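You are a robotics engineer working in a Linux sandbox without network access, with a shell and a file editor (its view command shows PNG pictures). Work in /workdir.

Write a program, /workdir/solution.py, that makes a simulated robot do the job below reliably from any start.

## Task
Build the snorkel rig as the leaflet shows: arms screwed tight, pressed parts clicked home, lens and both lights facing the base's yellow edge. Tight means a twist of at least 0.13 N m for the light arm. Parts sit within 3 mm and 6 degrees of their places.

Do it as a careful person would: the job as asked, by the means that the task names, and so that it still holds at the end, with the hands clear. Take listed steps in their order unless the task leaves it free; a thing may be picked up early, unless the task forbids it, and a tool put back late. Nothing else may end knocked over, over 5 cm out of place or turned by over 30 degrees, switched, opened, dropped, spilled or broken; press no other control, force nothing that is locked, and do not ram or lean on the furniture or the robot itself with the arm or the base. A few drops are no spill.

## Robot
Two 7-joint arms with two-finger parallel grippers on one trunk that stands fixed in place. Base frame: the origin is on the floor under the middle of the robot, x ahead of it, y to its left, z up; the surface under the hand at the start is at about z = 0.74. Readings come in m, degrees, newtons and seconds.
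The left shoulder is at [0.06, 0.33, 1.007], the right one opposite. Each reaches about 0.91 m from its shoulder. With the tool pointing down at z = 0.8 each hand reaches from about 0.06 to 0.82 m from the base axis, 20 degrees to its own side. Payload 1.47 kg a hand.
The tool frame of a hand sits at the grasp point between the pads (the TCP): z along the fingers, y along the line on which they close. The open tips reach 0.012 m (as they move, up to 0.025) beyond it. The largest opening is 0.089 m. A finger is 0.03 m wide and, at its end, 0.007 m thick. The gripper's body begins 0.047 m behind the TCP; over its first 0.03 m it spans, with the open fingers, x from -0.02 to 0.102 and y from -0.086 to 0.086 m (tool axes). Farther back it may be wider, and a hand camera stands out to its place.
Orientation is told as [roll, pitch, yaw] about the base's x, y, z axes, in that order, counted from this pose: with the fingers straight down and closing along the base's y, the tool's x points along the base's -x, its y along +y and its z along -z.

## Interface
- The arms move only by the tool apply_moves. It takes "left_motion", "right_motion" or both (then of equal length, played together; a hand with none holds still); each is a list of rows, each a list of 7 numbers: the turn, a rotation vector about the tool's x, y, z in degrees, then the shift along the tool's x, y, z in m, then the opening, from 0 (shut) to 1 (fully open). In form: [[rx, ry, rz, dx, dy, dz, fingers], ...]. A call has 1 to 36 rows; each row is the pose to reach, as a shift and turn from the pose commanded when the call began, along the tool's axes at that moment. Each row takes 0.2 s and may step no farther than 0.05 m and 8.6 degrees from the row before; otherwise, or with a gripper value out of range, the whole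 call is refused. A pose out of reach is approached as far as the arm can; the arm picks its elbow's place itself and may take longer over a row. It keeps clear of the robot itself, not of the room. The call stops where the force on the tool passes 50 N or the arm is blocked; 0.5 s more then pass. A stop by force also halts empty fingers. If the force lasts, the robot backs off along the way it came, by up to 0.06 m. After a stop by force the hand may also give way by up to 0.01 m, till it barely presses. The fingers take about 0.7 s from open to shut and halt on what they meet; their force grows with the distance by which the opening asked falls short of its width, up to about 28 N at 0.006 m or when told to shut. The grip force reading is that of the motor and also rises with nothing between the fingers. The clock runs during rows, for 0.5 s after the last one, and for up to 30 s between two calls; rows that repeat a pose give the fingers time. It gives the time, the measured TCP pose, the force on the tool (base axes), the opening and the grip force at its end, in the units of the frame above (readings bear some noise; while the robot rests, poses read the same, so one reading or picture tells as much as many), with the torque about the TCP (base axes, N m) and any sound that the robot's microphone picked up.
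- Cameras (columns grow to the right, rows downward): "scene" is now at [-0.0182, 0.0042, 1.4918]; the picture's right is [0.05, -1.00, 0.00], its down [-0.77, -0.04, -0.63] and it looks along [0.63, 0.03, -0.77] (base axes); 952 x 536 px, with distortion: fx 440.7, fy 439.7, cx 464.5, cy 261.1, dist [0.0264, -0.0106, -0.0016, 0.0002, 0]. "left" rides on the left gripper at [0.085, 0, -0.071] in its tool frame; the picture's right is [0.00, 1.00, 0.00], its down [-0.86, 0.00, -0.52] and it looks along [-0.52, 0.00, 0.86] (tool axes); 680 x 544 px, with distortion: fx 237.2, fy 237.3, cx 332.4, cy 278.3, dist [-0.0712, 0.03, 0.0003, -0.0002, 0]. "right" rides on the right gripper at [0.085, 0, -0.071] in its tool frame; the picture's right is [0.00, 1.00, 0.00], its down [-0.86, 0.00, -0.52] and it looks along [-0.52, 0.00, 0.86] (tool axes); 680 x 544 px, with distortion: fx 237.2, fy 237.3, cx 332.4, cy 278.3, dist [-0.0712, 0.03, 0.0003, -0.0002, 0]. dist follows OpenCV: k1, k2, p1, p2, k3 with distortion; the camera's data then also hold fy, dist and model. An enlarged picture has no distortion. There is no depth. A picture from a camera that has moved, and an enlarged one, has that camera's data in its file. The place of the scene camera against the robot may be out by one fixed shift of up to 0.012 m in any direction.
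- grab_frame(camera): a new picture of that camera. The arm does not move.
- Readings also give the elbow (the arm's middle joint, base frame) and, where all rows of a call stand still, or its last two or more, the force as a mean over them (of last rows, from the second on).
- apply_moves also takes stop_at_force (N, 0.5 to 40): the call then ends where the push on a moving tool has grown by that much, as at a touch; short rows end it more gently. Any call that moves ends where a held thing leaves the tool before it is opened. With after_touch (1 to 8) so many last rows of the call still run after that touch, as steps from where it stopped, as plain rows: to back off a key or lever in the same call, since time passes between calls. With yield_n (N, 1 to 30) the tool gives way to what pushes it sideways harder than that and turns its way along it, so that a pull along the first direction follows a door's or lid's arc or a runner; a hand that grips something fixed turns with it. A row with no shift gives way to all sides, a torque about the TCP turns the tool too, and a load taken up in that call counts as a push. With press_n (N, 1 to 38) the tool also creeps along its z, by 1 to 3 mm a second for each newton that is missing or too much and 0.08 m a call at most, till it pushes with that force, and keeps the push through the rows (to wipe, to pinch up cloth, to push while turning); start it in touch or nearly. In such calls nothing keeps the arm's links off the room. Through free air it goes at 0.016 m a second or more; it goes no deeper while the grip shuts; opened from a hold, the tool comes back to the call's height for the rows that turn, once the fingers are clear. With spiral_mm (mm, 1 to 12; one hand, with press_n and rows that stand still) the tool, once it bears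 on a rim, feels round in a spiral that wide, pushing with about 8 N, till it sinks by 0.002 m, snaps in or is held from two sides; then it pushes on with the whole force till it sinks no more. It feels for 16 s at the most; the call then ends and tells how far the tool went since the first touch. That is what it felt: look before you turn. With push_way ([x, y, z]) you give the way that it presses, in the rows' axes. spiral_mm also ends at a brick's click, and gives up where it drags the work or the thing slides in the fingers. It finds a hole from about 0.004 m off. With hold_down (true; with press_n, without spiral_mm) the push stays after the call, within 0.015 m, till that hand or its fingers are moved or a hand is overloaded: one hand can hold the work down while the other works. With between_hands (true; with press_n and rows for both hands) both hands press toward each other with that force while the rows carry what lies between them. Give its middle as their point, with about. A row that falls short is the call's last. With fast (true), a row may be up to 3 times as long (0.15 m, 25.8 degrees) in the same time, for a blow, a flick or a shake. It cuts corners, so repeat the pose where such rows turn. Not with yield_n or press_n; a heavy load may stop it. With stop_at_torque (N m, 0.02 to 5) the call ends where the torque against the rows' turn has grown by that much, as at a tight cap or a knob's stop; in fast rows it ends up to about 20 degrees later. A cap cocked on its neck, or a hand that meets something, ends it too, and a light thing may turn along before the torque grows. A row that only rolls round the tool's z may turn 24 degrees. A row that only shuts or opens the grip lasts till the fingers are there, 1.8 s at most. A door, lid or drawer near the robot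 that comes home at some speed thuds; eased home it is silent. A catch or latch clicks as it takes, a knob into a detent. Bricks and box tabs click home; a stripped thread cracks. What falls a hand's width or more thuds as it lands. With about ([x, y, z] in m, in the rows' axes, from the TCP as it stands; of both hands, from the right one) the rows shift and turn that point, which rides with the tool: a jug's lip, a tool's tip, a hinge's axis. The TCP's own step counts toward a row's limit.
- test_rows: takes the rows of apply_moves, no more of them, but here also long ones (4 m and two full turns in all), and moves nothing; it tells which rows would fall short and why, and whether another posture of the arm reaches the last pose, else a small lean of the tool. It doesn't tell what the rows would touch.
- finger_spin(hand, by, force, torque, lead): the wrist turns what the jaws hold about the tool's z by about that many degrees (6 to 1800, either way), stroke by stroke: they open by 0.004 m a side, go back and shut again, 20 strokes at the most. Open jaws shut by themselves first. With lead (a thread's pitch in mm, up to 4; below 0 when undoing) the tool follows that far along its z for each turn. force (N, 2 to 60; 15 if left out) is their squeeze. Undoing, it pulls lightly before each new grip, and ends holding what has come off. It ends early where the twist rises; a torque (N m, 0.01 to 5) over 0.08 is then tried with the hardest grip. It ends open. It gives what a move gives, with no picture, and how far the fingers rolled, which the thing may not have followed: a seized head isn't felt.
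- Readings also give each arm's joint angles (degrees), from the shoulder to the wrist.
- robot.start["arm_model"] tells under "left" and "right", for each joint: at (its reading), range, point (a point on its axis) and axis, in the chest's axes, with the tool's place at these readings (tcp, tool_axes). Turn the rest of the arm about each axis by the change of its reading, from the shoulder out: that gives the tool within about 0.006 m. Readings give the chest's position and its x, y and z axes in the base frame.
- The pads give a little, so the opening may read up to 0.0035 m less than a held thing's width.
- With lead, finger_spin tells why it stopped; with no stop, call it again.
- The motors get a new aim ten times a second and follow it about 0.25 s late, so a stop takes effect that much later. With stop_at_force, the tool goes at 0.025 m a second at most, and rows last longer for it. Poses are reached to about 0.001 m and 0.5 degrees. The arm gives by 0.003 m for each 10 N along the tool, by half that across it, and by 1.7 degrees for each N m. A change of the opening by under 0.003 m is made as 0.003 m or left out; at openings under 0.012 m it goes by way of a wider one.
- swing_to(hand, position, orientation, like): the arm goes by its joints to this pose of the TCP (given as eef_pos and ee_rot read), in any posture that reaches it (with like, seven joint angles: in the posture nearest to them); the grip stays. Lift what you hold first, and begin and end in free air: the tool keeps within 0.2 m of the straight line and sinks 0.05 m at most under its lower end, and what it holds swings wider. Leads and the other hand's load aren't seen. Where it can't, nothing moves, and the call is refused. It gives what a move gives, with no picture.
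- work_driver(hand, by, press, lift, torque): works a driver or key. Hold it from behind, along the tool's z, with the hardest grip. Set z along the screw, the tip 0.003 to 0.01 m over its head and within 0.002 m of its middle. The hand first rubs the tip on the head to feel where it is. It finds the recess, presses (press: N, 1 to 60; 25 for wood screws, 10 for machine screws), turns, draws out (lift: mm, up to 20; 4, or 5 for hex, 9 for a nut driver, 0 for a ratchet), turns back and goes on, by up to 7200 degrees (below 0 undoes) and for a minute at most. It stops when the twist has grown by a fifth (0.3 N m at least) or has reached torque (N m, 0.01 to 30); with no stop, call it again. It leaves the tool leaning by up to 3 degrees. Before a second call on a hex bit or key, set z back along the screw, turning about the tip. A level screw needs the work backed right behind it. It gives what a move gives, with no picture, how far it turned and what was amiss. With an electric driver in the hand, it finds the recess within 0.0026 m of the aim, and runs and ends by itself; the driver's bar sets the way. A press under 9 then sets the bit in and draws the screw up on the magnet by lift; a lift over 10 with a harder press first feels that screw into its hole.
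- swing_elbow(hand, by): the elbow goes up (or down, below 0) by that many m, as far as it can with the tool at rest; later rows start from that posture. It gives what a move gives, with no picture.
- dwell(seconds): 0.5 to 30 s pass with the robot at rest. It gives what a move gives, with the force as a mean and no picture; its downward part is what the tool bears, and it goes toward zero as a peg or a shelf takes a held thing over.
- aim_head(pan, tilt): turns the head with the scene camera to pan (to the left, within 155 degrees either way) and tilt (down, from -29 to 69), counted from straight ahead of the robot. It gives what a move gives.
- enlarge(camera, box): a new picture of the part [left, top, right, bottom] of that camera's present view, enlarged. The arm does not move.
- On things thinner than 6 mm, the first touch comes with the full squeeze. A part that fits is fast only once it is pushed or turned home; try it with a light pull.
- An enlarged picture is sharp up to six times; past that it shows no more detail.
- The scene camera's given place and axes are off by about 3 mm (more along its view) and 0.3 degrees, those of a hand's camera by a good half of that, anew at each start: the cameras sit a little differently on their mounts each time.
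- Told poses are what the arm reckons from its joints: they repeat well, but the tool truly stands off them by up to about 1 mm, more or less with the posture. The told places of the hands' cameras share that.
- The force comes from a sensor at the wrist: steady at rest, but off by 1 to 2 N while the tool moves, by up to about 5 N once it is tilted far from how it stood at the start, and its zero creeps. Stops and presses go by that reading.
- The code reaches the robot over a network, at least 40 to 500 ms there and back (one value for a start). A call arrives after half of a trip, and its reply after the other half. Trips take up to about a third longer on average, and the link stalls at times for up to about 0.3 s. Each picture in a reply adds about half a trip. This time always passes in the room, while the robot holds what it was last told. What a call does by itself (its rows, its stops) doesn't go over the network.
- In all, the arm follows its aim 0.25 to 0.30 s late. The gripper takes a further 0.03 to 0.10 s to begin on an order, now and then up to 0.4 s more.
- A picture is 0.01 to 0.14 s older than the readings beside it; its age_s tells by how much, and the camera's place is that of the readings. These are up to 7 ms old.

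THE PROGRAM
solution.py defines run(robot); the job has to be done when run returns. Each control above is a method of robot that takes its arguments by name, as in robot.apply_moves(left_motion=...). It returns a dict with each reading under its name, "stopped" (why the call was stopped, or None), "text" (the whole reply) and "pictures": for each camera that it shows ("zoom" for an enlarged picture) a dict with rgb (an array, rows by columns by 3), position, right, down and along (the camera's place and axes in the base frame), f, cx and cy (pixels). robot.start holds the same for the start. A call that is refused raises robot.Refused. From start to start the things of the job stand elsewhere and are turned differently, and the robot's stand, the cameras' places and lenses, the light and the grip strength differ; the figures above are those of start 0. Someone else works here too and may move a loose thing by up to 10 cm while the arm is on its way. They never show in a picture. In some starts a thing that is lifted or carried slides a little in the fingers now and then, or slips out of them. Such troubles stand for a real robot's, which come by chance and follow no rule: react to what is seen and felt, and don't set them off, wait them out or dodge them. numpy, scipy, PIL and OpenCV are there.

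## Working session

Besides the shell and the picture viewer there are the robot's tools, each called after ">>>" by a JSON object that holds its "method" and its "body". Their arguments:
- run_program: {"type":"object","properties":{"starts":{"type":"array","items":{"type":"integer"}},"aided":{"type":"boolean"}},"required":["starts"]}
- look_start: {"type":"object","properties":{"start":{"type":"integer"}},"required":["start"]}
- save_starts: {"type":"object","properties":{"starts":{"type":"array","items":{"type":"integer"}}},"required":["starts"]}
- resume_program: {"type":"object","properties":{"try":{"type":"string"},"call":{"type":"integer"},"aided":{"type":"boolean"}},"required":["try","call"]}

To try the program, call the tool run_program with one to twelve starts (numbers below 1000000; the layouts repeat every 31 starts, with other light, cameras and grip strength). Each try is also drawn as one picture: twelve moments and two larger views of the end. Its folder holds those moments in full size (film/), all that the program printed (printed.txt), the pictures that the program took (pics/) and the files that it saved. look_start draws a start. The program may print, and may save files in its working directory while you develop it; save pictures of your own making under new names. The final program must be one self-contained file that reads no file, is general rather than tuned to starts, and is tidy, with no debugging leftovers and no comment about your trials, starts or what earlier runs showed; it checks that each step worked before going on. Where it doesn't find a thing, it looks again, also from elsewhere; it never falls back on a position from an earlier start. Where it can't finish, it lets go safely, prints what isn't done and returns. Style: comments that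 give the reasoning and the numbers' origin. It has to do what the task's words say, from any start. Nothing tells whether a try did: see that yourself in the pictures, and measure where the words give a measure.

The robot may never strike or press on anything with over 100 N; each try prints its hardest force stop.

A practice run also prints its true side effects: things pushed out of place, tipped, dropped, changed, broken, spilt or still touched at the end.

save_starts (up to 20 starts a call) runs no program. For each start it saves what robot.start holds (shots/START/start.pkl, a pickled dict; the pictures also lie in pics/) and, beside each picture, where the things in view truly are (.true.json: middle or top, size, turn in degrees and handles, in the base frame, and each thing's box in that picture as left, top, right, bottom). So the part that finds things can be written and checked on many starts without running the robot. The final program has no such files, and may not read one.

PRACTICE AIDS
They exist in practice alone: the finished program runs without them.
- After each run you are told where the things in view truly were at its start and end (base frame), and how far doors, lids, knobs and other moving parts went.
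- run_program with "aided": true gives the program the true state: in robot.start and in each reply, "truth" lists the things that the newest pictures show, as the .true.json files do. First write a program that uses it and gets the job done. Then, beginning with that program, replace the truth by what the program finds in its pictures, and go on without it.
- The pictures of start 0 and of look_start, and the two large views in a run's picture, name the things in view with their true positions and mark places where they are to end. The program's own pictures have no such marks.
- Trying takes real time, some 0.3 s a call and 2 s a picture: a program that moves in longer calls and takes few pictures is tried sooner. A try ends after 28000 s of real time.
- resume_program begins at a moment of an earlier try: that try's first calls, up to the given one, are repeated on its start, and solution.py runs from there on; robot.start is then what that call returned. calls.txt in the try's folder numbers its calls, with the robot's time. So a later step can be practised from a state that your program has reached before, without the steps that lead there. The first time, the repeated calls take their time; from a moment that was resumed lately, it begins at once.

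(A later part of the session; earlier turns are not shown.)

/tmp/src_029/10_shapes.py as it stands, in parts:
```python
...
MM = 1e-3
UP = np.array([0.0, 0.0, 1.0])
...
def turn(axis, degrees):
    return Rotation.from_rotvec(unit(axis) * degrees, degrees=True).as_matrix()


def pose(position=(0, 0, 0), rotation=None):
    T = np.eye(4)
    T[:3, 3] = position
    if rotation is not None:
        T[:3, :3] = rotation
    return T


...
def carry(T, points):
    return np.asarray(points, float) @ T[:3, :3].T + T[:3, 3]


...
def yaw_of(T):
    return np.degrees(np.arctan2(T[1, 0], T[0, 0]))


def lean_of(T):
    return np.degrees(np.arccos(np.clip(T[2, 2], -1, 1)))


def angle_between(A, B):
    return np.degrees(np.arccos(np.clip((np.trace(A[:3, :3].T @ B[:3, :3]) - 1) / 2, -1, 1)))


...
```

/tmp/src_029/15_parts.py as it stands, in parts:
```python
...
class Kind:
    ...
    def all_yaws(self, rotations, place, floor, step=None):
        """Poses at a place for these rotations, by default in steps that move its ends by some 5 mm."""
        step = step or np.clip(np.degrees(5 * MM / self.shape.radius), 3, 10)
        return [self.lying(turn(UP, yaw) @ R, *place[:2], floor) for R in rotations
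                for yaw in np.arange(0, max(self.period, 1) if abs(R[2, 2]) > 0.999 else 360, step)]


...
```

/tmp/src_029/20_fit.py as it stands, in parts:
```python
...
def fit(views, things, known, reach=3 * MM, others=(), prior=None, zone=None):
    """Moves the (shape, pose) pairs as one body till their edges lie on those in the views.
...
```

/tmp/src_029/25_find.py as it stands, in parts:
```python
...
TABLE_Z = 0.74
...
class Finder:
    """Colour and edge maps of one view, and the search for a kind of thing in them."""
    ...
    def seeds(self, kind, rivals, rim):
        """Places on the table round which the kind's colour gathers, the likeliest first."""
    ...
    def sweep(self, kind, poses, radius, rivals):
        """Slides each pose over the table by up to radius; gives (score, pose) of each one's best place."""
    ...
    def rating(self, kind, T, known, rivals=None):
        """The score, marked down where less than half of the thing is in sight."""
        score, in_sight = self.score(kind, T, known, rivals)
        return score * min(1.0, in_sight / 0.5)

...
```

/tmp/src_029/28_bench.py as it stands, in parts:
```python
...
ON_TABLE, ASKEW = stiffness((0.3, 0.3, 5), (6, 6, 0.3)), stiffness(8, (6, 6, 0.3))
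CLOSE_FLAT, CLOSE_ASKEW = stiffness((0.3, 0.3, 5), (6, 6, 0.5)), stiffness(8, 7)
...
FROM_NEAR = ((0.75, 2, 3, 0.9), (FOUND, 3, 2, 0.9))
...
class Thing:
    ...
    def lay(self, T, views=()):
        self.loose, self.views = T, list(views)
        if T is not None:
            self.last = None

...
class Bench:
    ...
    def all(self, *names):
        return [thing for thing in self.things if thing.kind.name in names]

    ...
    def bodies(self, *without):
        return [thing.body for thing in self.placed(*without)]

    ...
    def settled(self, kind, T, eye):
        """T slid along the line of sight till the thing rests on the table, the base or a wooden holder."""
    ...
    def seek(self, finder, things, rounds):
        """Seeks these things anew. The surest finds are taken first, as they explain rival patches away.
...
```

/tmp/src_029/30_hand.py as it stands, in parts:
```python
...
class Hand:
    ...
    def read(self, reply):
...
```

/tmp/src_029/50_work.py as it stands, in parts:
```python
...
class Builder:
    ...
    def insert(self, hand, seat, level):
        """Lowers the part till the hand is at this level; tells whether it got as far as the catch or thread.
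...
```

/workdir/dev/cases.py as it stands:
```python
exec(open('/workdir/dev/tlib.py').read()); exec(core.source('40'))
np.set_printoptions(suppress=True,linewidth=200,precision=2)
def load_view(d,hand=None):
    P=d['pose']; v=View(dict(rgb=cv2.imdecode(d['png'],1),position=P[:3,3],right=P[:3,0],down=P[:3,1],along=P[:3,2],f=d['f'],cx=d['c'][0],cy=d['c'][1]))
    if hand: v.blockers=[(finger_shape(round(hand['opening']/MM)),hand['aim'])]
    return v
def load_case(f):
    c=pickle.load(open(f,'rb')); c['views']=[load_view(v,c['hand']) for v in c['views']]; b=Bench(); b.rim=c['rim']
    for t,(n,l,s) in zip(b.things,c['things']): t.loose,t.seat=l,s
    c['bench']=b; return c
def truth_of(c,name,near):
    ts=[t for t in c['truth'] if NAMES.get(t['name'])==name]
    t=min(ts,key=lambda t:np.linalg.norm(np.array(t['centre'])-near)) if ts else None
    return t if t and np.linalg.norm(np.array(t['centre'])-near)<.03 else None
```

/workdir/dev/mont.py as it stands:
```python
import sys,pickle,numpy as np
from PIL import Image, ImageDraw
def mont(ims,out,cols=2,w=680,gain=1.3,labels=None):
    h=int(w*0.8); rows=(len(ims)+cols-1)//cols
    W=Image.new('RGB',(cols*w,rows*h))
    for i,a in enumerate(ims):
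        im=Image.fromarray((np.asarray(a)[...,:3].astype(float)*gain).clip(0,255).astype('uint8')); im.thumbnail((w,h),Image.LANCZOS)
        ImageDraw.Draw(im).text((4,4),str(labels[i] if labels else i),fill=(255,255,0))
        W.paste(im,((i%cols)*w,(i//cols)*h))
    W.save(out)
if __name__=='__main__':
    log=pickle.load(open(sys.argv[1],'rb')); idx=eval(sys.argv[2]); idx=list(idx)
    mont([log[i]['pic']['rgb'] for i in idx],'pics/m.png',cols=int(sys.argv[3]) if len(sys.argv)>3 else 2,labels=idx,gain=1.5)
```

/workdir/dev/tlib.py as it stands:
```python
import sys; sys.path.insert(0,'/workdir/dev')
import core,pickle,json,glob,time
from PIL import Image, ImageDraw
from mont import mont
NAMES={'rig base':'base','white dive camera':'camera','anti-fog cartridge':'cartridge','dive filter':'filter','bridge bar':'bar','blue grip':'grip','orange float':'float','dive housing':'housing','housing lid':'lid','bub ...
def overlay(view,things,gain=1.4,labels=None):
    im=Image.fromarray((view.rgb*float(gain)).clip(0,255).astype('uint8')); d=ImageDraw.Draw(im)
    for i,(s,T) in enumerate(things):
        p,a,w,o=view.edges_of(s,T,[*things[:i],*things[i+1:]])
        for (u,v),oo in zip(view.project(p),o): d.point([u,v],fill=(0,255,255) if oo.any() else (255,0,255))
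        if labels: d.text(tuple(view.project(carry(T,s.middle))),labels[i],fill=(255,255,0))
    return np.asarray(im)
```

View /workdir/pics/m.png

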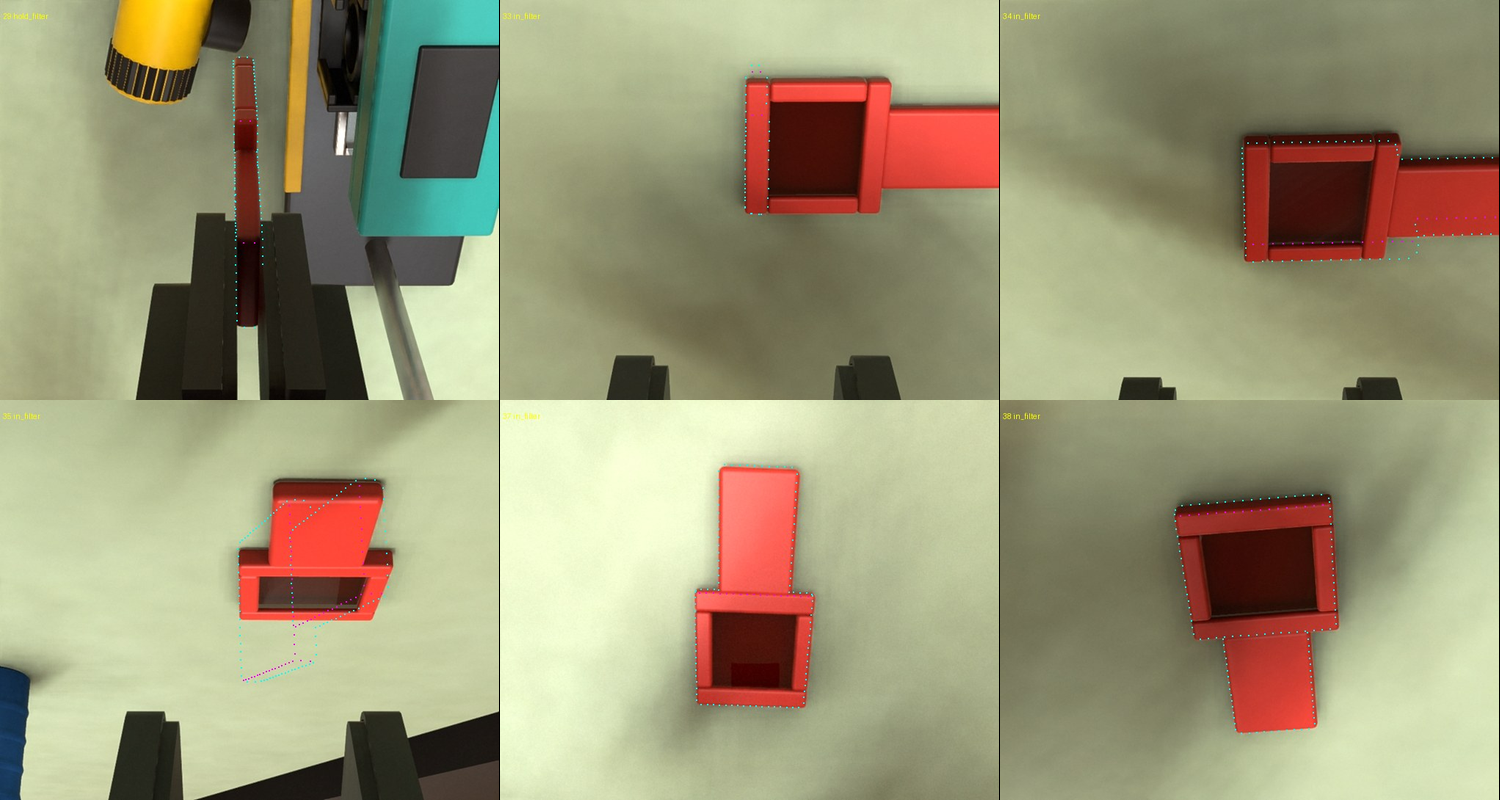

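```bash
cd /workdir && W=150 dev/nd 029_start68 029_start70 029_start71 029_start72 029_start74 029_start75 029_start76 029_start78 | grep -v "HEADING d\[0 0 0\]\|SEEK far 1[0-9]s\|SEEK far 2[0-9]s" | head -90
```

```text
## 029_start68
108c63 slip cartridge
110c69 SEEK far 0s cartridge:0.91 [515 -327.1 740 ]y132.3l0.2 err[-1 -2.1 0 ]y0t0/0 #11
175c108 TROUBLE the camera has moved
992c507 END cpu179
## 029_start70
23c14 SEEK far 8s #1
422c212 LOW inspect bar l d[0.7 -0.2 0.7]r[0 0.1 -0.4] 0.62 n3 err[-1.3 -0.7 0.5]y-1t0/0 #47
1143c492 END cpu188
## 029_start71
272c152 LOW second look [0 0 0 0 0 0 0 0 0 0 0 0 0 0 0.54 0 0.54 0 0.63 0 0.6 0 0.49 0 0.46 0 0.45 0 0.39 0 0.4 0 0.43 0 0.42 0 0.34 0 0.3 0 0.29 0 ] 
272c152 LOW verify filter seated d[-1.3 -0.5 3.1]r[-1.6 0 0.5] [0 0.63 0.9 ] err[2.2 4.4 4.4]y1t0/2 #33
794c353 STUCK
933c426 slip float
937c432 SEEK far 0s float:0.78 [521.3 61.8 740.1]y-0.0l0.2 err[0.4 4.8 0.1]t180/0 #99
1092c527 STUCK
1116c548 STUCK
1119c550 TROUBLE the light doesn't go in
1141c562 HEADING d[0.3 4.7 0.1]r[0 0 -1.2] [0.42 0.65] err[0.1 2.5 0.2]y0t0/0
1271c637 END cpu220
## 029_start72
1050c493 END cpu178
## 029_start74
173c90 slip camera
176c96 SEEK far 2s level:0.85 [592.8 -320.8 740 ]y0.0l0.0 moved31 err[3.8 -1.8 0.3]t0/0 camera:0.69 [640.3 -325.4 754.7]y-25.0l89.1 err[-0.8 -0.1 0.4]
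215c113 LOW inspect camera r d[-10.3 -11.4 4.6]r[-3.2 3.1 3.5] 0.49 n1 err[-9.2 -10.9 5.3]t90/85 #22
230c114 TROUBLE the camera isn't where it was
234c120 SEEK far 2s camera:0.60 [605.9 -365.8 771.4]y-43.6l90.3 err[-13.4 7.1 16.3]t90/90 #23
244c124 LOW inspect camera r [608.2 -346 768.1]y-76.9l88.7 d[15.7 -14.4 -2.6]r[-0.3 -2 -89 ] 0.53 n1 err[2.3 -7.3 13.7]t90/89 #24
303c135 TROUBLE the camera has moved
354c154 LOW inspect camera r d[-21.6 -27.1 11 ]r[-5.1 3.1 0 ] 0.5 n1 err[-20.2 -26.4 11.2]t90/84 #32
366c155 TROUBLE the camera isn't where it was
370c161 SEEK far 3s camera:0.63 [607.3 -366.4 771.9]y155.7l90.0 err[-12.1 6.6 16.9]t90/90 #33
423c178 LOW inspect camera r d[0.3 0 1.1]r[-0.5 -0.3 -1.6] 0.39 n1 err[1.9 1.2 1.1]t90/90 #38
435c179 TROUBLE the camera isn't where it was
439c185 SEEK far 2s camera:0.65 [627.1 -317.9 771.1]y94.7l83.3 err[-13.7 7.5 19.1]t90/83 #39
449c189 LOW inspect camera r [609.1 -342.3 769.3]y168.5l89.9 d[16.6 -11.9 -4.8]r[5.3 6.3 89.3] 0.47 n1 err[2.9 -4.4 14.3]t90/90 #40
492c200 TROUBLE the camera has moved
530c219 LOW inspect camera r d[0.4 0.1 1 ]r[0.9 1.2 -0.6] 0.38 n1 err[1.4 0.8 1.7]t90/90 #48
539c220 TROUBLE the camera isn't where it was
543c226 SEEK far 5s camera:0.62 [609 -367.8 772.4]y-55.5l91.2 err[-9.9 4.9 16.8]t90/91 #49
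596c243 LOW inspect camera r d[0 -0.4 1.1]r[0 -0.1 -1.8] 0.37 n1 err[1.5 0.5 1.5]t90/90 #54
611c244 TROUBLE the camera isn't where it was
615c250 SEEK far 5s camera:0.62 [609.2 -367.8 772.3]y-52.3l91.1 err[-9.8 5 16.8]t90/91 #55
678c267 LOW inspect camera r d[0.7 0.1 1.1]r[-0.3 -0.5 -1.1] 0.38 n1 err[2.4 1.2 1.5]t90/90 #60
695c268 TROUBLE the camera isn't where it was
699c274 SEEK far 4s camera:0.61 [608.8 -367.8 772.6]y-61.5l91.5 err[-10 4.8 17 ]t90/91 #61
751c291 LOW inspect camera r d[3.7 -3.4 1.6]r[-2.4 2.1 87.4] 0.39 n1 err[5.1 -2.2 2.1]t90/89 #66
763c292 TROUBLE the camera isn't where it was
767c298 SEEK far 4s camera:0.61 [609.5 -367.8 772 ]y-47.6l90.8 err[-9.7 5.1 16.7]t90/91 #67
816c315 LOW inspect camera r d[-8.5 -10.1 4.3]r[-2.8 3.1 1.4] 0.48 n1 err[-7.5 -9.3 4.6]t90/86 #72
828c316 TROUBLE the camera isn't where it was
832c322 SEEK far 4s camera:0.62 [609 -367.8 772.4]y-56.5l91.2 err[-9.9 4.9 16.8]t90/91 #73
880c339 LOW inspect camera r d[0.7 0.9 0.1]r[1.4 -0.6 -0.2] 0.53 n3 err[1.8 1.4 1 ]t90/90 #78
1854c779 END cpu547
## 029_start75
1407c546 END cpu215
## 029_start76
90c33 slip housing
128c47 LOW inspect housing l [461.4 -75.4 764.1]y-101.7l92.5 d[-3.3 -0.8 -7 ]r[6.7 4.8 -175.8] 0.54 n2 err[-7.9 2.8 -11.3]y-180t18/92 #7
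163c51 LOW inspect housing l [462 -76.5 764.2]y-103.1l96.2 d[1.1 -1 -1.2]r[-2.6 -3.2 -1.4] 0.61 n3 err[-6.7 1.8 -12.6]y179t18/96 #8
198c55 LOW inspect housing l d[-2.3 0.5 2.6]r[-1.9 -4.1 3 ] 0.51 n3 err[-4.1 4.3 -8.9]y-175t16/101 #9
228c56 TROUBLE the housing has moved
252c66 LOW inspect housing r [460.2 -78.2 774.5]y-104.9l99.7 d[1 0.8 2.5]r[-1.9 -11.7 0.6] 0.61 n2 err[-2.6 3.1 -2.4]y-180t16/100 #11
286c70 LOW inspect housing r [458.8 -77.8 775.8]y-104.2l105.2 d[-0.5 0.2 -0.5]r[-0.7 -5.4 0.5] 0.52 n3 err[-3.1 3.3 -2.9]y-179t16/105 #12
307c73 LOW inspect housing r d[0.8 0 -2.3]r[-7.4 2 -2.6] 0.54 n3 err[-1.3 3.3 -5.2]y179t15/105 #13
325c74 TROUBLE the housing has moved
349c85 LOW inspect housing r [460.5 -77.4 776.9]y-104.7l99.3 d[4.6 -0.7 14.7]r[6.5 10.9 1.2] 0.59 n2 err[-1.4 4 0.1]y-179t15/99 #15
380c90 LOW inspect housing r [459.9 -77.7 775.8]y-107.4l104.1 d[0.3 -0.6 -2.7]r[-6.1 -3.2 -2.8] 0.51 n3 err[-1.1 3.5 -2.6]y179t15/104 #16
411c93 LOW inspect housing r [460.1 -79.6 775.7]y-106.7l104.9 d[0.5 -1.3 -0.4]r[4.3 -2.1 0.7] 0.52 n3 err[-0.6 2.1 -3 ]y179t15/105 #17
443c96 LOW inspect housing r d[-6.8 12.1 -4.8]r[8.4 -0.4 -10.6] 0.57 n1 err[-7.4 14.3 -7.8]y168t15/102 #18
466c97 TROUBLE the housing has moved
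511c112 LOW inspect housing l [417.7 -66.4 758.7]y71.4l85.2 d[-0.1 0.4 0.7]r[-3.9 8.9 -3.3] 0.56 n2 err[-5.1 2.2 -13 ]y-3t15/85 #21
545c116 LOW inspect housing l [416.6 -67.2 759 ]y72.2l82.3 d[-0.8 -0.3 1.4]r[0.9 -3.3 1.1] 0.54 n3 err[-5.9 1.9 -11.6]y-2t15/82 #22
601c120 TROUBLE the housing has moved
623c130 LOW inspect housing r [415.7 -68 760.6]y74.7l70.9 d[1.6 -0.7 -4.5]r[-3.4 -18.6 0.6] 0.59 n2 err[-3.1 2.2 -4.7]y1t14/71 #25
756c181 SLID hold cartridge w28.8 d[0.8 0.1 3.5]r[0.3 0.2 0.1] [0.7 0.89] err[-1.2 0 -1.5]y1t0/0 #35
792c199 HEADING d[4.1 1.8 0.1]r[0 0 -1] [0.7 0.7] err[0.8 1.1 0.1]y-0t0/0
813c214 SLID hold camera w30.1 d[-0.3 0 6.4]r[0.2 0 0.1] [0.55 0.78] err[0.3 1.7 0.9]y-0t1/0 #44
938c300 slip grip
942c306 SEEK far 0s grip:0.97 [552.7 -19.8 755 ]y179.5l89.8 err[1 -0.1 0.2]t90/90 #65
1445c521 SLID hold float w45.3 d[-2.9 0 4.3]r[0.1 -0.7 0 ] [0.6 0.79] err[0.7 0.5 0.8]t1/1 #116
1659c653 HEADING d[0.4 -1.2 0 ]r[0 0 -1.1] [0.74 0.74] err[1.1 1.1 0.3]y1t0/0
1736c703 END cpu712
## 029_start78
239c112 SLID hold lid w44.9 d[-0.2 0 6.2]r[0.2 -0.4 0 ] [0.67 0.95] err[-0.1 1.1 1.4]y0t0/0 #24
478c214 LOW inspect bar l [767.9 37.5 753.9]y-80.7l2.5 d[-0.7 0 0.3]r[1.3 -8.8 0 ] 0.6 n3 err[-0.5 -0.5 0.4]y0t0/3 #51
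505c223 LOW inspect bar l d[1.1 -1.1 1.8]r[-0.5 2.4 0.5] 0.5 n3 err[1 -1.1 2 ]y1t0/4 #53
522c233 SLID hold bar w28.1 d[2.7 0 2.9]r[0.8 -0.6 0 ] [0.6 0.73] err[0 0.5 0 ]y-0t1/1 #54
1170c486 slip light
```

```bash
cd /workdir && W=150 dev/lg 029_start73 | awk -Fc '$1>=318 && $1<=505' | grep -v "NEAR\|swing\|HEADING\|=====" | cut -c1-150 | head -50
```

```text
319c174 SEEK far 0s filter:0.83 [639.4 -434.8 746 ]y93.1l0.1 err[3.4 -1.8 0 ]y6t7/0 #38
319c174 STUDY filter
327c177 go r [600 -428 879]y170l[0 0] 8s 
327c178 inspect filter r [632 -426.7 746 ]y84.3l14.5 d[-1.2 2.3 -1.1]r[9.1 11.3 -7.9] 0.93 n1 err[2.2 0.5 -1.1]y-3t7/15 #39
332c180 go r [565 -384 878]y-70l[0 0] 5s 
332c181 inspect filter r [631.2 -431.5 743.6]y85.2l12.0 d[-0.6 -1.9 -2.1]r[-4.9 0.1 0.9] 0.83 n2 err[1.6 -1.4 -3.1]y-2t7/12 #40
332c181 route filter 2.9s r12(1.6)d8w5 r0(1.0)d8w5
344c184 go r [658 -444 885]y86l[5 11] 12s 
344c185 inspect filter r [631.6 -432.5 742.5]y-93.6l7.0 d[-1.9 1.9 -0.6]r[-4.7 -3.9 1.1] 0.88 n3 err[-0.3 0.5 -3.8]y-1t7/7 #41
344c185 route filter 2.5s r7(1.2)d8w5 r0(1.0)d8w5
349c187 go r [649 -433 886]y86l[0 7] 5s 
349c188 inspect filter r [632.3 -432.8 746 ]y-93.4l7.2 d[0.9 -0.5 3.5]r[0.3 0.2 0.2] 0.94 n3 err[0.6 0 -0.2]y-0t7/7 #42
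354c191 inspect filter r d[0.2 -1 2.5]r[-1.8 0.2 0.4] 0.95 n3 err[0.8 -1 2.2]y0t7/8 #43
369c197 go r [509 -33 914]y-95l[0 0] 9s 
369c200 hold filter w4.9 d[-0.1 0.1 0 ]r[0 0.1 -0.4] [0.84 0.85] err[0.1 2.9 1.4]y0t2/0 #44
369c200 rig d[0.1 1 1 ]r[0 0 0] met0.77/7 err[-0.3 0.2 0.3]y-0t0/0 #45
369c200 mouth housing d[0 0.9 -0.1]r[0 0 0.4] met0.63 #46
378c202 apply r d[-0.3 -0.7 31.2] F[-0.2, -0.3, 0.3] Tz0.0 w4.9 FORCE 
380c203 apply r d[-0.3 -0.7 31.2] F[-0.1, -0.1, 0.2] Tz0.0 w4.9 
381c204 apply r d[0.7 -1.4 31.1] F[0.0, -0.4, 0.7] Tz-0.01 w4.9 FORCE 
398c205 apply r {'press_n': 5, 'spiral_mm': 3} d[-1.1 -2.5 30.5] F[1.3, 1.7, 5.6] Tz0.02 w5.3 {'the right tool went since the first touch': [-0.0014, 
400c206 apply r d[-1 -2.8 30.4] F[-0.9, 0.1, 1.2] Tz-0.02 w4.9 FORCE 
400c206 STUCK
405c210 go r [509 -31 915]y-95l[0 0] 2s 
405c213 hold filter w4.9 d[-0.2 0.3 -0.4]r[0.4 0 0.1] [0.8 0.8] err[0.2 4.3 0 ]y0t5/1 #47
405c213 rig d[-0.6 0.2 -0.4]r[0 0 -0.3] met0.74/7 err[-0.8 0.4 -0.1]y-0t0/0 #48
405c213 mouth housing d[0 0.7 -0.2]r[0.1 0 0.6] met0.65 #49
415c215 apply r d[-0.1 -0.4 31 ] F[-0.2, 0.0, 0.0] Tz0.0 w4.9 FORCE 
416c216 apply r d[-0.1 -0.3 31 ] F[-0.2, -0.2, -0.2] Tz-0.01 w4.9 
418c217 apply r d[1.1 0.4 30.8] F[-0.5, -0.3, 0.7] Tz-0.01 w4.9 FORCE 
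435c218 apply r {'press_n': 5, 'spiral_mm': 3} d[0.9 0.2 30.4] F[0.4, 2.0, 3.8] Tz0.01 w5.3 {'the right tool went since the first touch': [0.0004, -0.
437c219 apply r d[1.1 -0.8 30.5] F[-0.4, -0.1, 1.6] Tz-0.01 w4.9 FORCE 
437c219 STUCK
439c220 TROUBLE the filter doesn't go in
443c222 go r [400 -119 849]y-150l[0 0] 4s 
443c223 hold filter w4.9 d[0 -0.1 -0.5]r[0.6 0 0.1] [0.69 0.81] err[3.8 2.4 2.5]y1t6/1 #50
454c231 inspect filter r d[-6.4 -3.7 -0.2]r[-0.1 -0.3 -0.1] 0.99 n1 err[0.6 -0.7 -0.2]y1t0/0 #51
458c234 STUDY filter
465c237 go l [370 -91 873]y126l[0 0] 7s 
465c238 inspect filter l [391.7 -123.7 740 ]y28.4l0.7 d[-1.8 -0.4 0.2]r[0.7 0.5 -1.5] 0.9 n1 err[-1.2 -1 0 ]y-1t0/1 #52
477c242 go r [371 -90 873]y-58l[0 0] 12s 
477c243 inspect filter r [392.8 -123.4 741.5]y28.4l0.8 d[1.2 0.1 1.5]r[0.2 0.1 0 ] 0.83 n2 err[0 -0.9 1.5]y-1t0/1 #53
477c243 route filter 4.4s l1(1.1)d8w5 l0(1.0)d8w5
493c247 go l [394 -125 886]y-152l[1 0] 16s 
493c248 inspect filter l [392.8 -123.6 742.1]y-151.8l0.2 d[-0.1 0.2 0.5]r[-0.6 -0.3 -0.2] 0.87 n3 err[-0.1 -0.7 2.1]y-1t0/0 #54
497c251 inspect filter l d[0 0.1 -0.2]r[-0.4 -0.2 0.3] 0.86 n3 err[-0.2 -0.6 1.9]y-1t0/0 #55
```

```bash
cd /workdir && W=150 dev/lg 029_start74 | awk -Fc '$1>=368 && $1<=440' | grep -v "NEAR\|swing\|HEADING\|=====" | cut -c1-150; python3 - <<'EOF'
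import sys,glob; sys.path.insert(0,'/workdir/dev')
from mont import *
fs=[glob.glob(f'/workdir/runs/029_start74/ov/{i:03d}_*')[0] for i in (24,37,38)]+[glob.glob(f'/workdir/runs/029_start76/ov/{i:03d}_*')[0] for i in (6,7,12)]
mont([Image.open(f) for f in fs],'/workdir/pics/m.png',cols=3,w=500,gain=1.0,labels=['']*len(fs))
EOF
```

```text
370c161 SEEK far 3s camera:0.63 [607.3 -366.4 771.9]y155.7l90.0 err[-12.1 6.6 16.9]t90/90 #33
370c161 STUDY camera
381c164 go r [575 -339 871]y179l[0 0] 10s 
381c165 inspect camera r [620.6 -372 755.5]y155.7l89.6 d[13.4 -5.7 -16 ]r[34.6 75.7 0.5] 0.76 n1 err[1.3 0.9 1 ]t90/90 #34
398c167 go r [549 -379 860]y58l[0 0] 18s 
398c168 inspect camera r [620.6 -372.2 755.8]y155.7l90.6 d[0 -0.2 -0.1]r[-1.1 0 0 ] 0.79 n2 err[1.3 0.7 0.8]t90/91 #35
398c168 ROUTE camera 0.6s r41(3.1)d12w62 r50(2.5)d12w62 r0(0.8)d12w30 r0(0.7)d12w30
408c171 go r [657 -291 829]y-114l[-37 16] 10s 
408c172 inspect camera r [641.9 -324.3 755.2]y-24.0l91.1 d[0 0 -0.8]r[0.6 0.5 -179.7] 0.76 n3 err[1.3 0.8 0.1]t90/91 #36
408c172 ROUTE camera 0.7s r41(2.4)d16w62 r50(2.3)d16w62 r0(0.8)d12w30 r0(0.7)d12w30
418c174 go r [607 -404 825]y66l[38 -17] 10s 
418c175 inspect camera r [642.1 -323.8 754.9]y-23.6l90.4 d[0.4 0.4 0 ]r[-0.7 0 0.4] 0.8 n3 err[1.7 1.2 0 ]t90/90 #37
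423c178 LOW inspect camera r d[0.3 0 1.1]r[-0.5 -0.3 -1.6] 0.39 n1 err[1.9 1.2 1.1]t90/90 #38
435c179 TROUBLE the camera isn't where it was
439c185 SEEK far 2s camera:0.65 [627.1 -317.9 771.1]y94.7l83.3 err[-13.7 7.5 19.1]t90/83 #39
439c185 STUDY camera
```

View /workdir/pics/m.png

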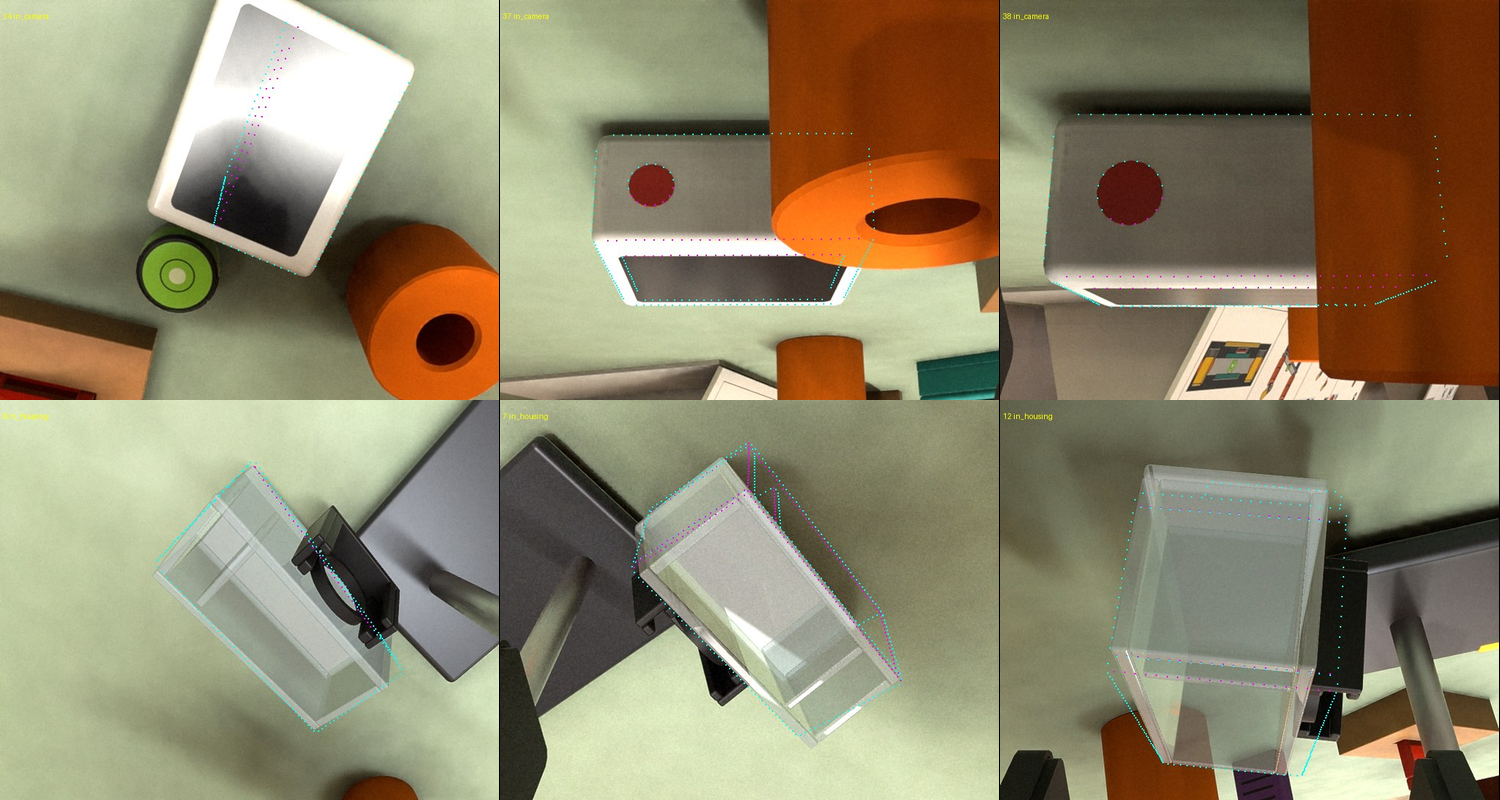

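```bash
cd /workdir && cat src/25_find.py | sed -n 1,191p; W=150 dev/lg 029_start76 | awk -Fc '$1>=85 && $1<=130' | cut -c1-150
```

```text
# ----------------------------------------------------------------------------------------------
# Finding things in a picture
# ----------------------------------------------------------------------------------------------

TABLE_Z = 0.74
EDGE_WAYS = 8
RIVALLED = 0.35  # the most that a pixel counts for one thing where a known other would look the same


def soft_range(values, low, high, softness):
    return np.clip(np.minimum(values - low, high - values) / softness + 1, 0, 1)


def level_grid(x, y, step, z=TABLE_Z):
    return np.stack(np.meshgrid(np.arange(*x, step), np.arange(*y, step), [z], indexing="ij"), -1)[:, :, 0]


def table_colour(view):
    """The table's colour in this camera, from the brighter half of what lies in front of the robot."""
    points = level_grid((0.33, 0.75), (-0.45, 0.45), 0.01).reshape(-1, 3)
    rgb = sample(view.rgb, view.project(points[view.shows(points)])).astype(float)
    rgb = rgb[(rgb[:, 1] > 0.93 * rgb[:, 0]) & (rgb[:, 1] > 1.08 * rgb[:, 2]) & (rgb[:, 1] < 1.2 * rgb[:, 0])]
    return np.median(rgb[rgb[:, 1] >= np.median(rgb[:, 1])], axis=0)


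class Finder:
    """Colour and edge maps of one view, and the search for a kind of thing in them."""

    def __init__(self, view, table_rgb, centre, grain=2 * MM):
        """The maps are as coarse as grain at the centre; the edge fit then uses every pixel."""
        self.view = view
        self.scale = min(1.0, view.metres_per_pixel(centre) / grain)
        self.pixel = view.metres_per_pixel(centre) / self.scale
        rgb = cv2.resize(view.rgb, None, fx=self.scale, fy=self.scale, interpolation=cv2.INTER_AREA)
        rgb = cv2.GaussianBlur(rgb * (TABLE_RGB / table_rgb).astype(np.float32), (0, 0), 0.6)
        self.size = np.array(rgb.shape[1::-1])
        self.glare = soft_range((rgb * table_rgb / TABLE_RGB).min(2), 235, 255, 30).astype(np.float32)

        # The lamps differ in tint and light some places more, so the table's own look is followed from place to place.
        log = np.log(rgb + 6) - np.log(TABLE_RGB + 6).astype(np.float32)
        tint, drift = log - log[..., 1:2], np.zeros(3, np.float32)
        lit = soft_range(log[..., 1], -1.3, 0.45, 0.15)
        for tolerance in (0.09, 0.06, 0.05):
            weight = (lit * np.exp(-(np.linalg.norm(tint - drift, axis=2) / tolerance) ** 2))[..., None]
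            box = (2 * int(0.1 / self.pixel) + 1,) * 2
            usual = cv2.blur(log * weight, box) / (cv2.blur(weight, box)[..., None] + 0.08)
            drift = usual - usual[..., 1:2]
        self.table = lit * soft_range(np.linalg.norm(tint - drift, axis=2), 0, 0.045, 0.03)

        evened = rgb * np.exp(-drift - np.maximum(usual[..., 1:2], 0)) / 255
        hue, saturation, value = cv2.split(cv2.cvtColor(np.clip(evened, 0, 1), cv2.COLOR_RGB2HSV))
        maps = [soft_range(wrapped(hue - h), -spread, spread, 6) * soft_range(saturation, *s, 0.1)
                * soft_range(value, *v, 0.08) * (1 - self.table) for h, spread, s, v in COLOURS.values()]
        self.dull = soft_range(saturation, 0, 0.25, 0.1) * soft_range(value, 0.12, 0.45, 0.08)
        dx, dy = (cv2.Sobel(np.log(rgb + 20), cv2.CV_32F, *way) / 4 for way in ((1, 0), (0, 1)))
        strength = np.sqrt((dx * dx + dy * dy).sum(2)) + 1e-6
        clear = np.clip((strength - 0.06) / 0.15, 0, 1)
        for angle in np.arange(EDGE_WAYS) * np.pi / EDGE_WAYS:
            square = np.linalg.norm(dx * np.cos(angle) + dy * np.sin(angle), axis=2) / strength
            maps.append(cv2.GaussianBlur(clear * square ** 6, (0, 0), 0.8) * 1.2)
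        self.maps = np.array(maps, np.float32)

    def place(self, points):
        return (self.view.project(points) + 0.5) * self.scale - 0.5

    def bare(self, points):
        """Which of these points of the table are seen as such."""
        return (sample(self.table, self.place(points)) > 0.5) & self.view.inside(self.view.project(points))

    def outline(self, things):
        """The pixels that these (shape, pose) pairs cover."""
        mask = np.zeros(self.size[::-1], np.uint8)
        for shape, T in things:
            points = carry(T, shape.rims[:, :3])
            ahead = self.view.depth(points) > 0.02
            uv = np.clip(self.place(points), -3000, 3000).round().astype(np.int32)
            for n in np.unique(shape.rims[ahead, 14]):
                cv2.fillConvexPoly(mask, cv2.convexHull(uv[ahead & (shape.rims[:, 14] == n)]), 1)
        return mask > 0

    def rivals(self, kind, known):
        """The pixels of known things that could be taken for this kind."""
        index, grey = COLOUR_INDEX[kind.colour], COLOURS[kind.colour][1] == 180
        alike = [(shape, T) for shape, T in known if index in shape.colours or shape.top > 0.2
                 or grey and COLOUR_INDEX["wood"] not in shape.colours]
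        return self.outline([*alike, *self.view.blockers])

    def table_top(self, rim):
        """The pixels of the table top, short of its rim by some 8 mm."""
        mask = np.zeros(self.size[::-1], np.uint8)
        border = np.vstack([np.linspace(a, b, 40) for a, b in zip(rim, np.roll(rim, 1, 0))])
        border = np.clip(self.place(np.c_[border, np.full(len(border), TABLE_Z)]), -3000, 3000)
        cv2.fillConvexPoly(mask, cv2.convexHull(border.astype(np.int32)), 1)
        return cv2.erode(mask, np.ones((9, 9))) > 0

    def strays(self, known, rim):
        """For each patch on the table that no known thing explains, largest first, the room that it may fill."""
        explained = cv2.dilate(self.outline([*known, *self.view.blockers]).astype(np.uint8), np.ones((7, 7))) > 0
        odd = ((self.table < 0.5) & self.table_top(rim) & ~explained).astype(np.uint8)
        _, labels = cv2.connectedComponents(cv2.morphologyEx(odd, cv2.MORPH_OPEN, np.ones((5, 5))))
        grid = level_grid(*zip(rim.min(0), rim.max(0)), 6 * MM).reshape(-1, 3)

        def label(points):
            u, v = np.clip(self.place(points).round().astype(int), 0, self.size - 1).T
            return labels[v, u]
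        feet = label(grid)
        columns = {n: np.vstack([grid[feet == n] + z * UP for z in np.arange(0, 0.09, 6 * MM)]) for n in set(feet) - {0}}
        return sorted((points[label(points) == n] for n, points in columns.items()), key=len, reverse=True)

    def seeds(self, kind, rivals, rim):
        """Places on the table round which the kind's colour gathers, the likeliest first."""
        colour = self.maps[COLOUR_INDEX[kind.colour]] * self.table_top(rim) * cv2.erode(np.uint8(~rivals), np.ones((5, 5)))
        density = cv2.GaussianBlur(colour, (0, 0), min(0.3 * kind.shape.radius, 0.04) / self.pixel)
        v, u = np.nonzero((density == cv2.dilate(density, np.ones((15, 15)))) & (density > 0.04))
        uv = (np.c_[u, v][np.argsort(-density[v, u])] + 0.5) / self.scale - 0.5
        places = []
        for place in self.view.on_level(uv, TABLE_Z + kind.shape.middle[2]) if len(uv) else []:
            if all(np.linalg.norm(place - other) > 0.02 for other in places):
                places.append(place)
        return places

    def sweep(self, kind, poses, radius, rivals):
        """Slides each pose over the table by up to radius; gives (score, pose) of each one's best place."""
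        maps = np.where(rivals, np.minimum(self.maps, RIVALLED), self.maps)
        step = max(1.5 * self.pixel, radius / 16)
        shifts = level_grid(*[(-step * (radius // step), radius + 1e-6)] * 2, step, 0).reshape(-1, 3)
        shifts = shifts[np.linalg.norm(shifts, axis=1) <= radius]
        results = []
        for T in poses:
            eye = carry(inverse(T), self.view.eye)
            edge, along, weight, _ = kind.rough.seen_edges(eye)
            skin, colour, facing = kind.rough.seen_skin(eye)
            points = carry(T, np.vstack([skin, edge]))
            uv = self.place(points)
            tangent = self.place(carry(T, edge + along * MM)) - uv[len(skin):]
            way = np.round(np.arctan2(tangent[:, 0], -tangent[:, 1]) * EDGE_WAYS / np.pi).astype(int) % EDGE_WAYS
            layer = np.r_[colour, len(COLOURS) + way]
            weight = weight * np.linalg.norm(tangent, axis=1)
            share = np.r_[0.45 * facing / facing.sum(), 0.55 * weight / weight.sum()]
            # Over so short a slide each sample's place in the picture moves as good as linearly.
            moves = [(self.place(points + way * 0.01) - uv) / 0.01 for way in (X, Y)]
            u, v = (np.clip(uv[:, i] + shifts[:, :1] * moves[0][:, i] + shifts[:, 1:2] * moves[1][:, i] + 0.5,
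                            0, self.size[i] - 1).astype(int) for i in (0, 1))
            score = maps[layer, v, u] @ share
            results.append((score.max(), shifted(T, shifts[score.argmax()])))
        return results

    def colours_at(self, points, colours, rivals=None):
        u, v = np.clip(self.place(points).round().astype(int), 0, self.size - 1).T
        return np.minimum(self.maps[colours, v, u], 1 if rivals is None else np.where(rivals[v, u], RIVALLED, 1))

    def score(self, kind, T, known, rivals=None):
        """How well the picture bears out the kind at this pose (0..1), and how much of it is in sight."""
        skin, colour, facing = kind.rough.seen_skin(carry(inverse(T), self.view.eye))
        skin = carry(T, skin)
        shown = self.view.shows(skin, known)
        points, along, weight, out = self.view.edges_of(kind.shape, T, known)
        if not shown.any() or len(points) < 6:
            return 0.0, 0.0
        in_sight, skin, colour, facing = facing[shown].sum() / facing.sum(), skin[shown], colour[shown], facing[shown]
        # A lamp's glare speaks neither for nor against a face's colour. Nor does a dull grey on glossy black,
        # or on a white side, which the table's green lights up.
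        side = skin[:, 2] < carry(T, kind.rough.hull)[:, 2].max() - 3 * MM
        greying = (colour == COLOUR_INDEX["black"]) | side & (colour == COLOUR_INDEX["white"])
        unsure = np.maximum(sample(self.glare, self.place(skin)), greying * sample(self.dull, self.place(skin)))
        right = np.maximum(self.colours_at(skin, colour, rivals), unsure / 2)
        # Each colour counts by the root of its area, since small marks tell a part's front from its back.
        # So does a red mark that shows where none should be.
        group = np.where(self.colours_at(skin, COLOUR_INDEX["red"]) > 0.9, COLOUR_INDEX["red"], colour)
        filled = np.average(right, weights=facing / np.sqrt(np.bincount(group, facing)[group]))
        tolerance = max(0.8 * MM, 1.5 * self.view.metres_per_pixel(points[0]))
        _, miss, clear = self.view.measure(points, along, 1.5 * tolerance)
        met = np.average((clear > 0) * np.exp(-(miss / tolerance) ** 2), weights=weight)
        # A wrong guess inside a larger patch gives itself away by the colour that runs on past its outline.
        beyond = (points + 2.5 * self.pixel * out)[out.any(1)]
        free = self.view.shows(beyond + 0.2 * unit(beyond - self.view.eye), [(kind.shape, T), *known])
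        spill = self.colours_at(beyond[free], COLOUR_INDEX[kind.colour]).sum() / max(len(beyond), 1)
        return np.sqrt(met * filled) * (1 - spill), in_sight

    def rating(self, kind, T, known, rivals=None):
        """The score, marked down where less than half of the thing is in sight."""
        score, in_sight = self.score(kind, T, known, rivals)
        return score * min(1.0, in_sight / 0.5)

    def search(self, kind, poses, radius, rivals):
        """The three best poses near these that differ by 20 degrees or more."""
        picks = []
        for _, T in sorted(self.sweep(kind, poses, radius, rivals), key=first, reverse=True):
            if len(picks) < 3 and all(angle_between(T, other) > 20 for other in picks):
                picks.append(T)
        return picks
90c33 apply r [487.1 -75.3 984.7] F[-0.2, 0.0, -0.4] Tz0.0 w0.0 the held thing left the tool
90c33 NOGO r [549 -130 838]y173l[0 0] 10s q[-43 37 92 106 -38 78 -22] at [487 -75 985]y-100l[0 0] the housing slipped out of the hand
90c33 TROUBLE the housing slipped out of the hand
90c33 ===== housing [0 0 11] cpu50
94c39 SEEK far 17s housing:0.59 [453.6 -75.5 773.7]y-103.8l88.3 err[-16.1 3.2 -0.2]y178t18/88 #5
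94c39 STUDY housing
118c42 go r [405 -94 865]y-146l[0 0] 24s 
118c43 inspect housing r [424 -65.2 769.8]y74.5l89.0 d[11.5 0.4 -4.2]r[0.6 -1.5 178.3] 0.71 n1 err[-4.5 3.6 -4.3]y-4t18/89 #6
128c46 go l [410 -97 861]y43l[0 0] 10s 
128c47 LOW inspect housing l [461.4 -75.4 764.1]y-101.7l92.5 d[-3.3 -0.8 -7 ]r[6.7 4.8 -175.8] 0.54 n2 err[-7.9 2.8 -11.3]y-180t18/92 #7
128c47 ROUTE housing 13.8s l50(2.6)d42w42 l40(2.0)d42w42 l40(1.5)d12w38 l50(1.9)d12w38 r0(1.5)d6w38 r0(1.5)d6w38
```

```bash
cd /workdir && cat > /tmp/t.py <<'EOF'
exec(open('/workdir/dev/cases.py').read())
def fp(T): return f"{(T[:3,3]*1e3).round(1)}y{yaw_of(T):.1f}l{lean_of(T):.1f}"
for n in (6,7,8,11,12):
    c=load_case(glob.glob(f'runs/029_start76/cases/{n:03d}_*')[0]); b=c['bench']; th=b.things[c['index']]; k=th.kind; v=c['views'][0]
    t=truth_of(c,'housing',carry(c['T'],k.shape.middle)); F=Finder(v,c['hand']['rgb'],carry(c['T'],k.shape.middle),1*MM) if 0 else None
    mid=carry(c['T'],k.shape.middle)
    F=Finder(v,c['hand']['rgb'],mid,1.0*MM); others=b.bodies(th); best=[]
    for yaw in (75,-105):
      for a in (-17,0,17):
        P=pose(t['centre'],turn(UP,yaw)@turn(X,a))@pose(-k.shape.middle)
        T,met=fit([v],[(k.shape,P)],CLOSE_ASKEW,5*MM,others); best.append((round(F.rating(k,T,others),2),yaw,a,fp(T),round(met,2)))
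    print(n,'got',round(F.rating(k,c['T'],others),2),fp(c['T']),'truth',t['yaw'],t['tilt'],'best',max(best))
    th.lay(c['before']); t0=time.time(); b.seek(F,[th],FROM_NEAR); print('   seek',fp(th.pose),round(F.rating(k,th.pose,others),2),round(time.time()-t0))
EOF
grep -n "def finder" -A5 src/29_camera.py; python3 /tmp/t.py
```

```text
36:    def finder(self, view, centre):
37-        """The maps of a close view. Their grain of 1.2 mm is about the width of the parts' finest walls."""
38-        return Finder(view, self.table_rgb, centre, 1.2 * MM)
39-
40-    def panorama(self, points):
41-        """One view of these points at a finer grain than a single picture has, joined from four."""
6 got 0.69 [424.  -65.2 769.8]y74.5l89.0 truth 78.0 18 best (np.float64(0.76), 75, -17, '[448.7 -74.  744. ]y76.5l16.2', np.float64(0.46))
   seek [424.5 -65.4 774.2]y74.9l90.2 0.67 48
7 got 0.54 [461.4 -75.4 764.1]y-101.7l92.5 truth 78.0 18 best (np.float64(0.84), 75, -17, '[451.3 -72.6 743.8]y78.6l18.0', np.float64(0.78))
   seek [436.5 -71.  786.4]y78.6l160.2 0.61 25
8 got 0.7 [462.  -76.5 764.2]y-103.1l96.2 truth 78.0 18 best (np.float64(0.85), 75, -17, '[449.8 -74.4 743.9]y77.9l18.2', np.float64(0.74))
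   seek [437.4 -72.7 787.3]y-103.1l170.3 0.64 25
11 got 0.63 [460.2 -78.2 774.5]y-104.9l99.7 truth 75.0 16 best (np.float64(0.81), 75, -17, '[444.1 -75.1 745.2]y74.8l15.8', np.float64(0.83))
   seek [459.6 -76.6 777. ]y-104.3l99.8 0.6 49
12 got 0.53 [458.8 -77.8 775.8]y-104.2l105.2 truth 75.0 16 best (np.float64(0.81), 75, -17, '[443.6 -75.1 745.5]y74.8l15.7', np.float64(0.71))
   seek [441.  -78.3 748.3]y73.1l16.5 0.63 25
```

```bash
cd /workdir && cat dev/t_reseek.py | head -30; cat > /tmp/t.py <<'EOF'
exec(open('/workdir/dev/cases.py').read())
def fp(T): return f"{(T[:3,3]*1e3).round(1)}y{yaw_of(T):.1f}l{lean_of(T):.1f}"
for n in (6,7,8,11):
    c=load_case(glob.glob(f'runs/029_start76/cases/{n:03d}_*')[0]); b=c['bench']; th=b.things[c['index']]; k=th.kind; v=c['views'][0]
    mid=carry(c['T'],k.shape.middle); F=Finder(v,c['hand']['rgb'],mid,1.2*MM); others=b.bodies(th); th.lay(None)
    rivals=F.rivals(k,others); seeds=F.seeds(k,rivals,b.rim)[:2]; print(n,'seeds',np.round(seeds,3).tolist())
    for place in seeds[:1]:
        poses=k.all_yaws(k.tumbled,place,TABLE_Z,15); t0=time.time()
        res=sorted(F.sweep(k,poses,.9*k.shape.radius,rivals),key=first,reverse=True); picks=[]
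        for s,T in res:
            if len(picks)<16 and all(angle_between(T,o)>20 for _,o in picks): picks.append((s,T))
        t1=time.time(); out=[]
        for s,T in picks:
            P=fit([v],[(k.shape,b.settled(k,T,v.eye))],ASKEW,5*MM,others)[0]; out.append(f'{s:.2f}>{F.rating(k,P,others,rivals):.2f}l{lean_of(P):.0f}y{yaw_of(P):.0f}')
        print(len(poses),f'{t1-t0:.0f}s {time.time()-t1:.1f}s',*out)
EOF
python3 /tmp/t.py
```

```text
exec(open('/workdir/dev/cases.py').read().replace("source('40')","source('28')"))
# RUN N kind lastx lasty
run_,n,name=sys.argv[1:4]; c=load_case(f'runs/{run_}/cases/{int(n):03d}_survey.pkl'); b=c['bench']; v=c['views'][0]
t=b.things[c['missing'][0]]; t.lose(upright(float(sys.argv[4]),float(sys.argv[5]),.74,0)); F=Finder(v,table_colour(v),np.array([.6,0,.74]))
t0=time.time(); b.seek(F,[t],FROM_AFAR); print(time.time()-t0,t.pose is not None and (t.middle*1e3,lean_of(t.pose),F.rating(t.kind,t.pose,b.bodies(t))))
6 seeds [[0.441, -0.056, 0.761], [0.355, -0.121, 0.761]]
1776 20s 0.9s 0.64>0.70l108y74 0.62>0.66l94y-104 0.60>0.65l175y-102 0.60>0.71l90y75 0.56>0.52l19y-106 0.56>0.69l69y-105 0.55>0.52l17y77 0.55>0.55l89y-112 0.54>0.61l18y77 0.54>0.54l26y74 0.53>0.56l107y81 0.53>0.31l88y71 0.53>0.45l177y75 0.53>0.40l157y-105 0.52>0.72l108y70 0.52>0.67l87y-99
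7 seeds [[0.437, -0.072, 0.761]]
1776 19s 0.9s 0.58>0.64l109y-104 0.56>0.61l17y77 0.54>0.31l68y-150 0.52>0.62l161y79 0.51>0.45l131y-102 0.51>0.53l109y-109 0.50>0.52l150y-105 0.50>0.41l44y-129 0.49>0.54l22y87 0.49>0.59l71y77 0.47>0.42l110y28 0.47>0.45l129y-82 0.47>0.49l91y-103 0.47>0.42l110y-78 0.47>0.42l88y78 0.47>0.47l112y-115
8 seeds [[0.444, -0.063, 0.761]]
1776 19s 0.9s 0.51>0.46l175y75 0.51>0.51l175y-105 0.50>0.51l95y75 0.50>0.45l80y-106 0.48>0.51l72y68 0.48>0.55l108y-102 0.47>0.47l18y-103 0.47>0.54l95y-106 0.47>0.58l154y-103 0.46>0.56l23y76 0.45>0.49l111y-98 0.45>0.54l72y78 0.45>0.56l21y76 0.45>0.44l21y-105 0.44>0.53l19y79 0.44>0.53l154y-100
11 seeds [[0.437, -0.061, 0.761], [0.364, -0.099, 0.761]]
1776 21s 0.9s 0.54>0.47l111y-165 0.54>0.51l104y-105 0.52>0.56l21y73 0.52>0.46l116y127 0.52>0.50l64y93 0.51>0.45l40y73 0.51>0.47l69y52 0.51>0.48l111y-96 0.50>0.43l95y-117 0.49>0.54l161y74 0.49>0.39l56y-92 0.49>0.46l105y-38 0.49>0.52l164y-105 0.49>0.40l65y2 0.49>0.47l23y90 0.48>0.45l130y-121
```

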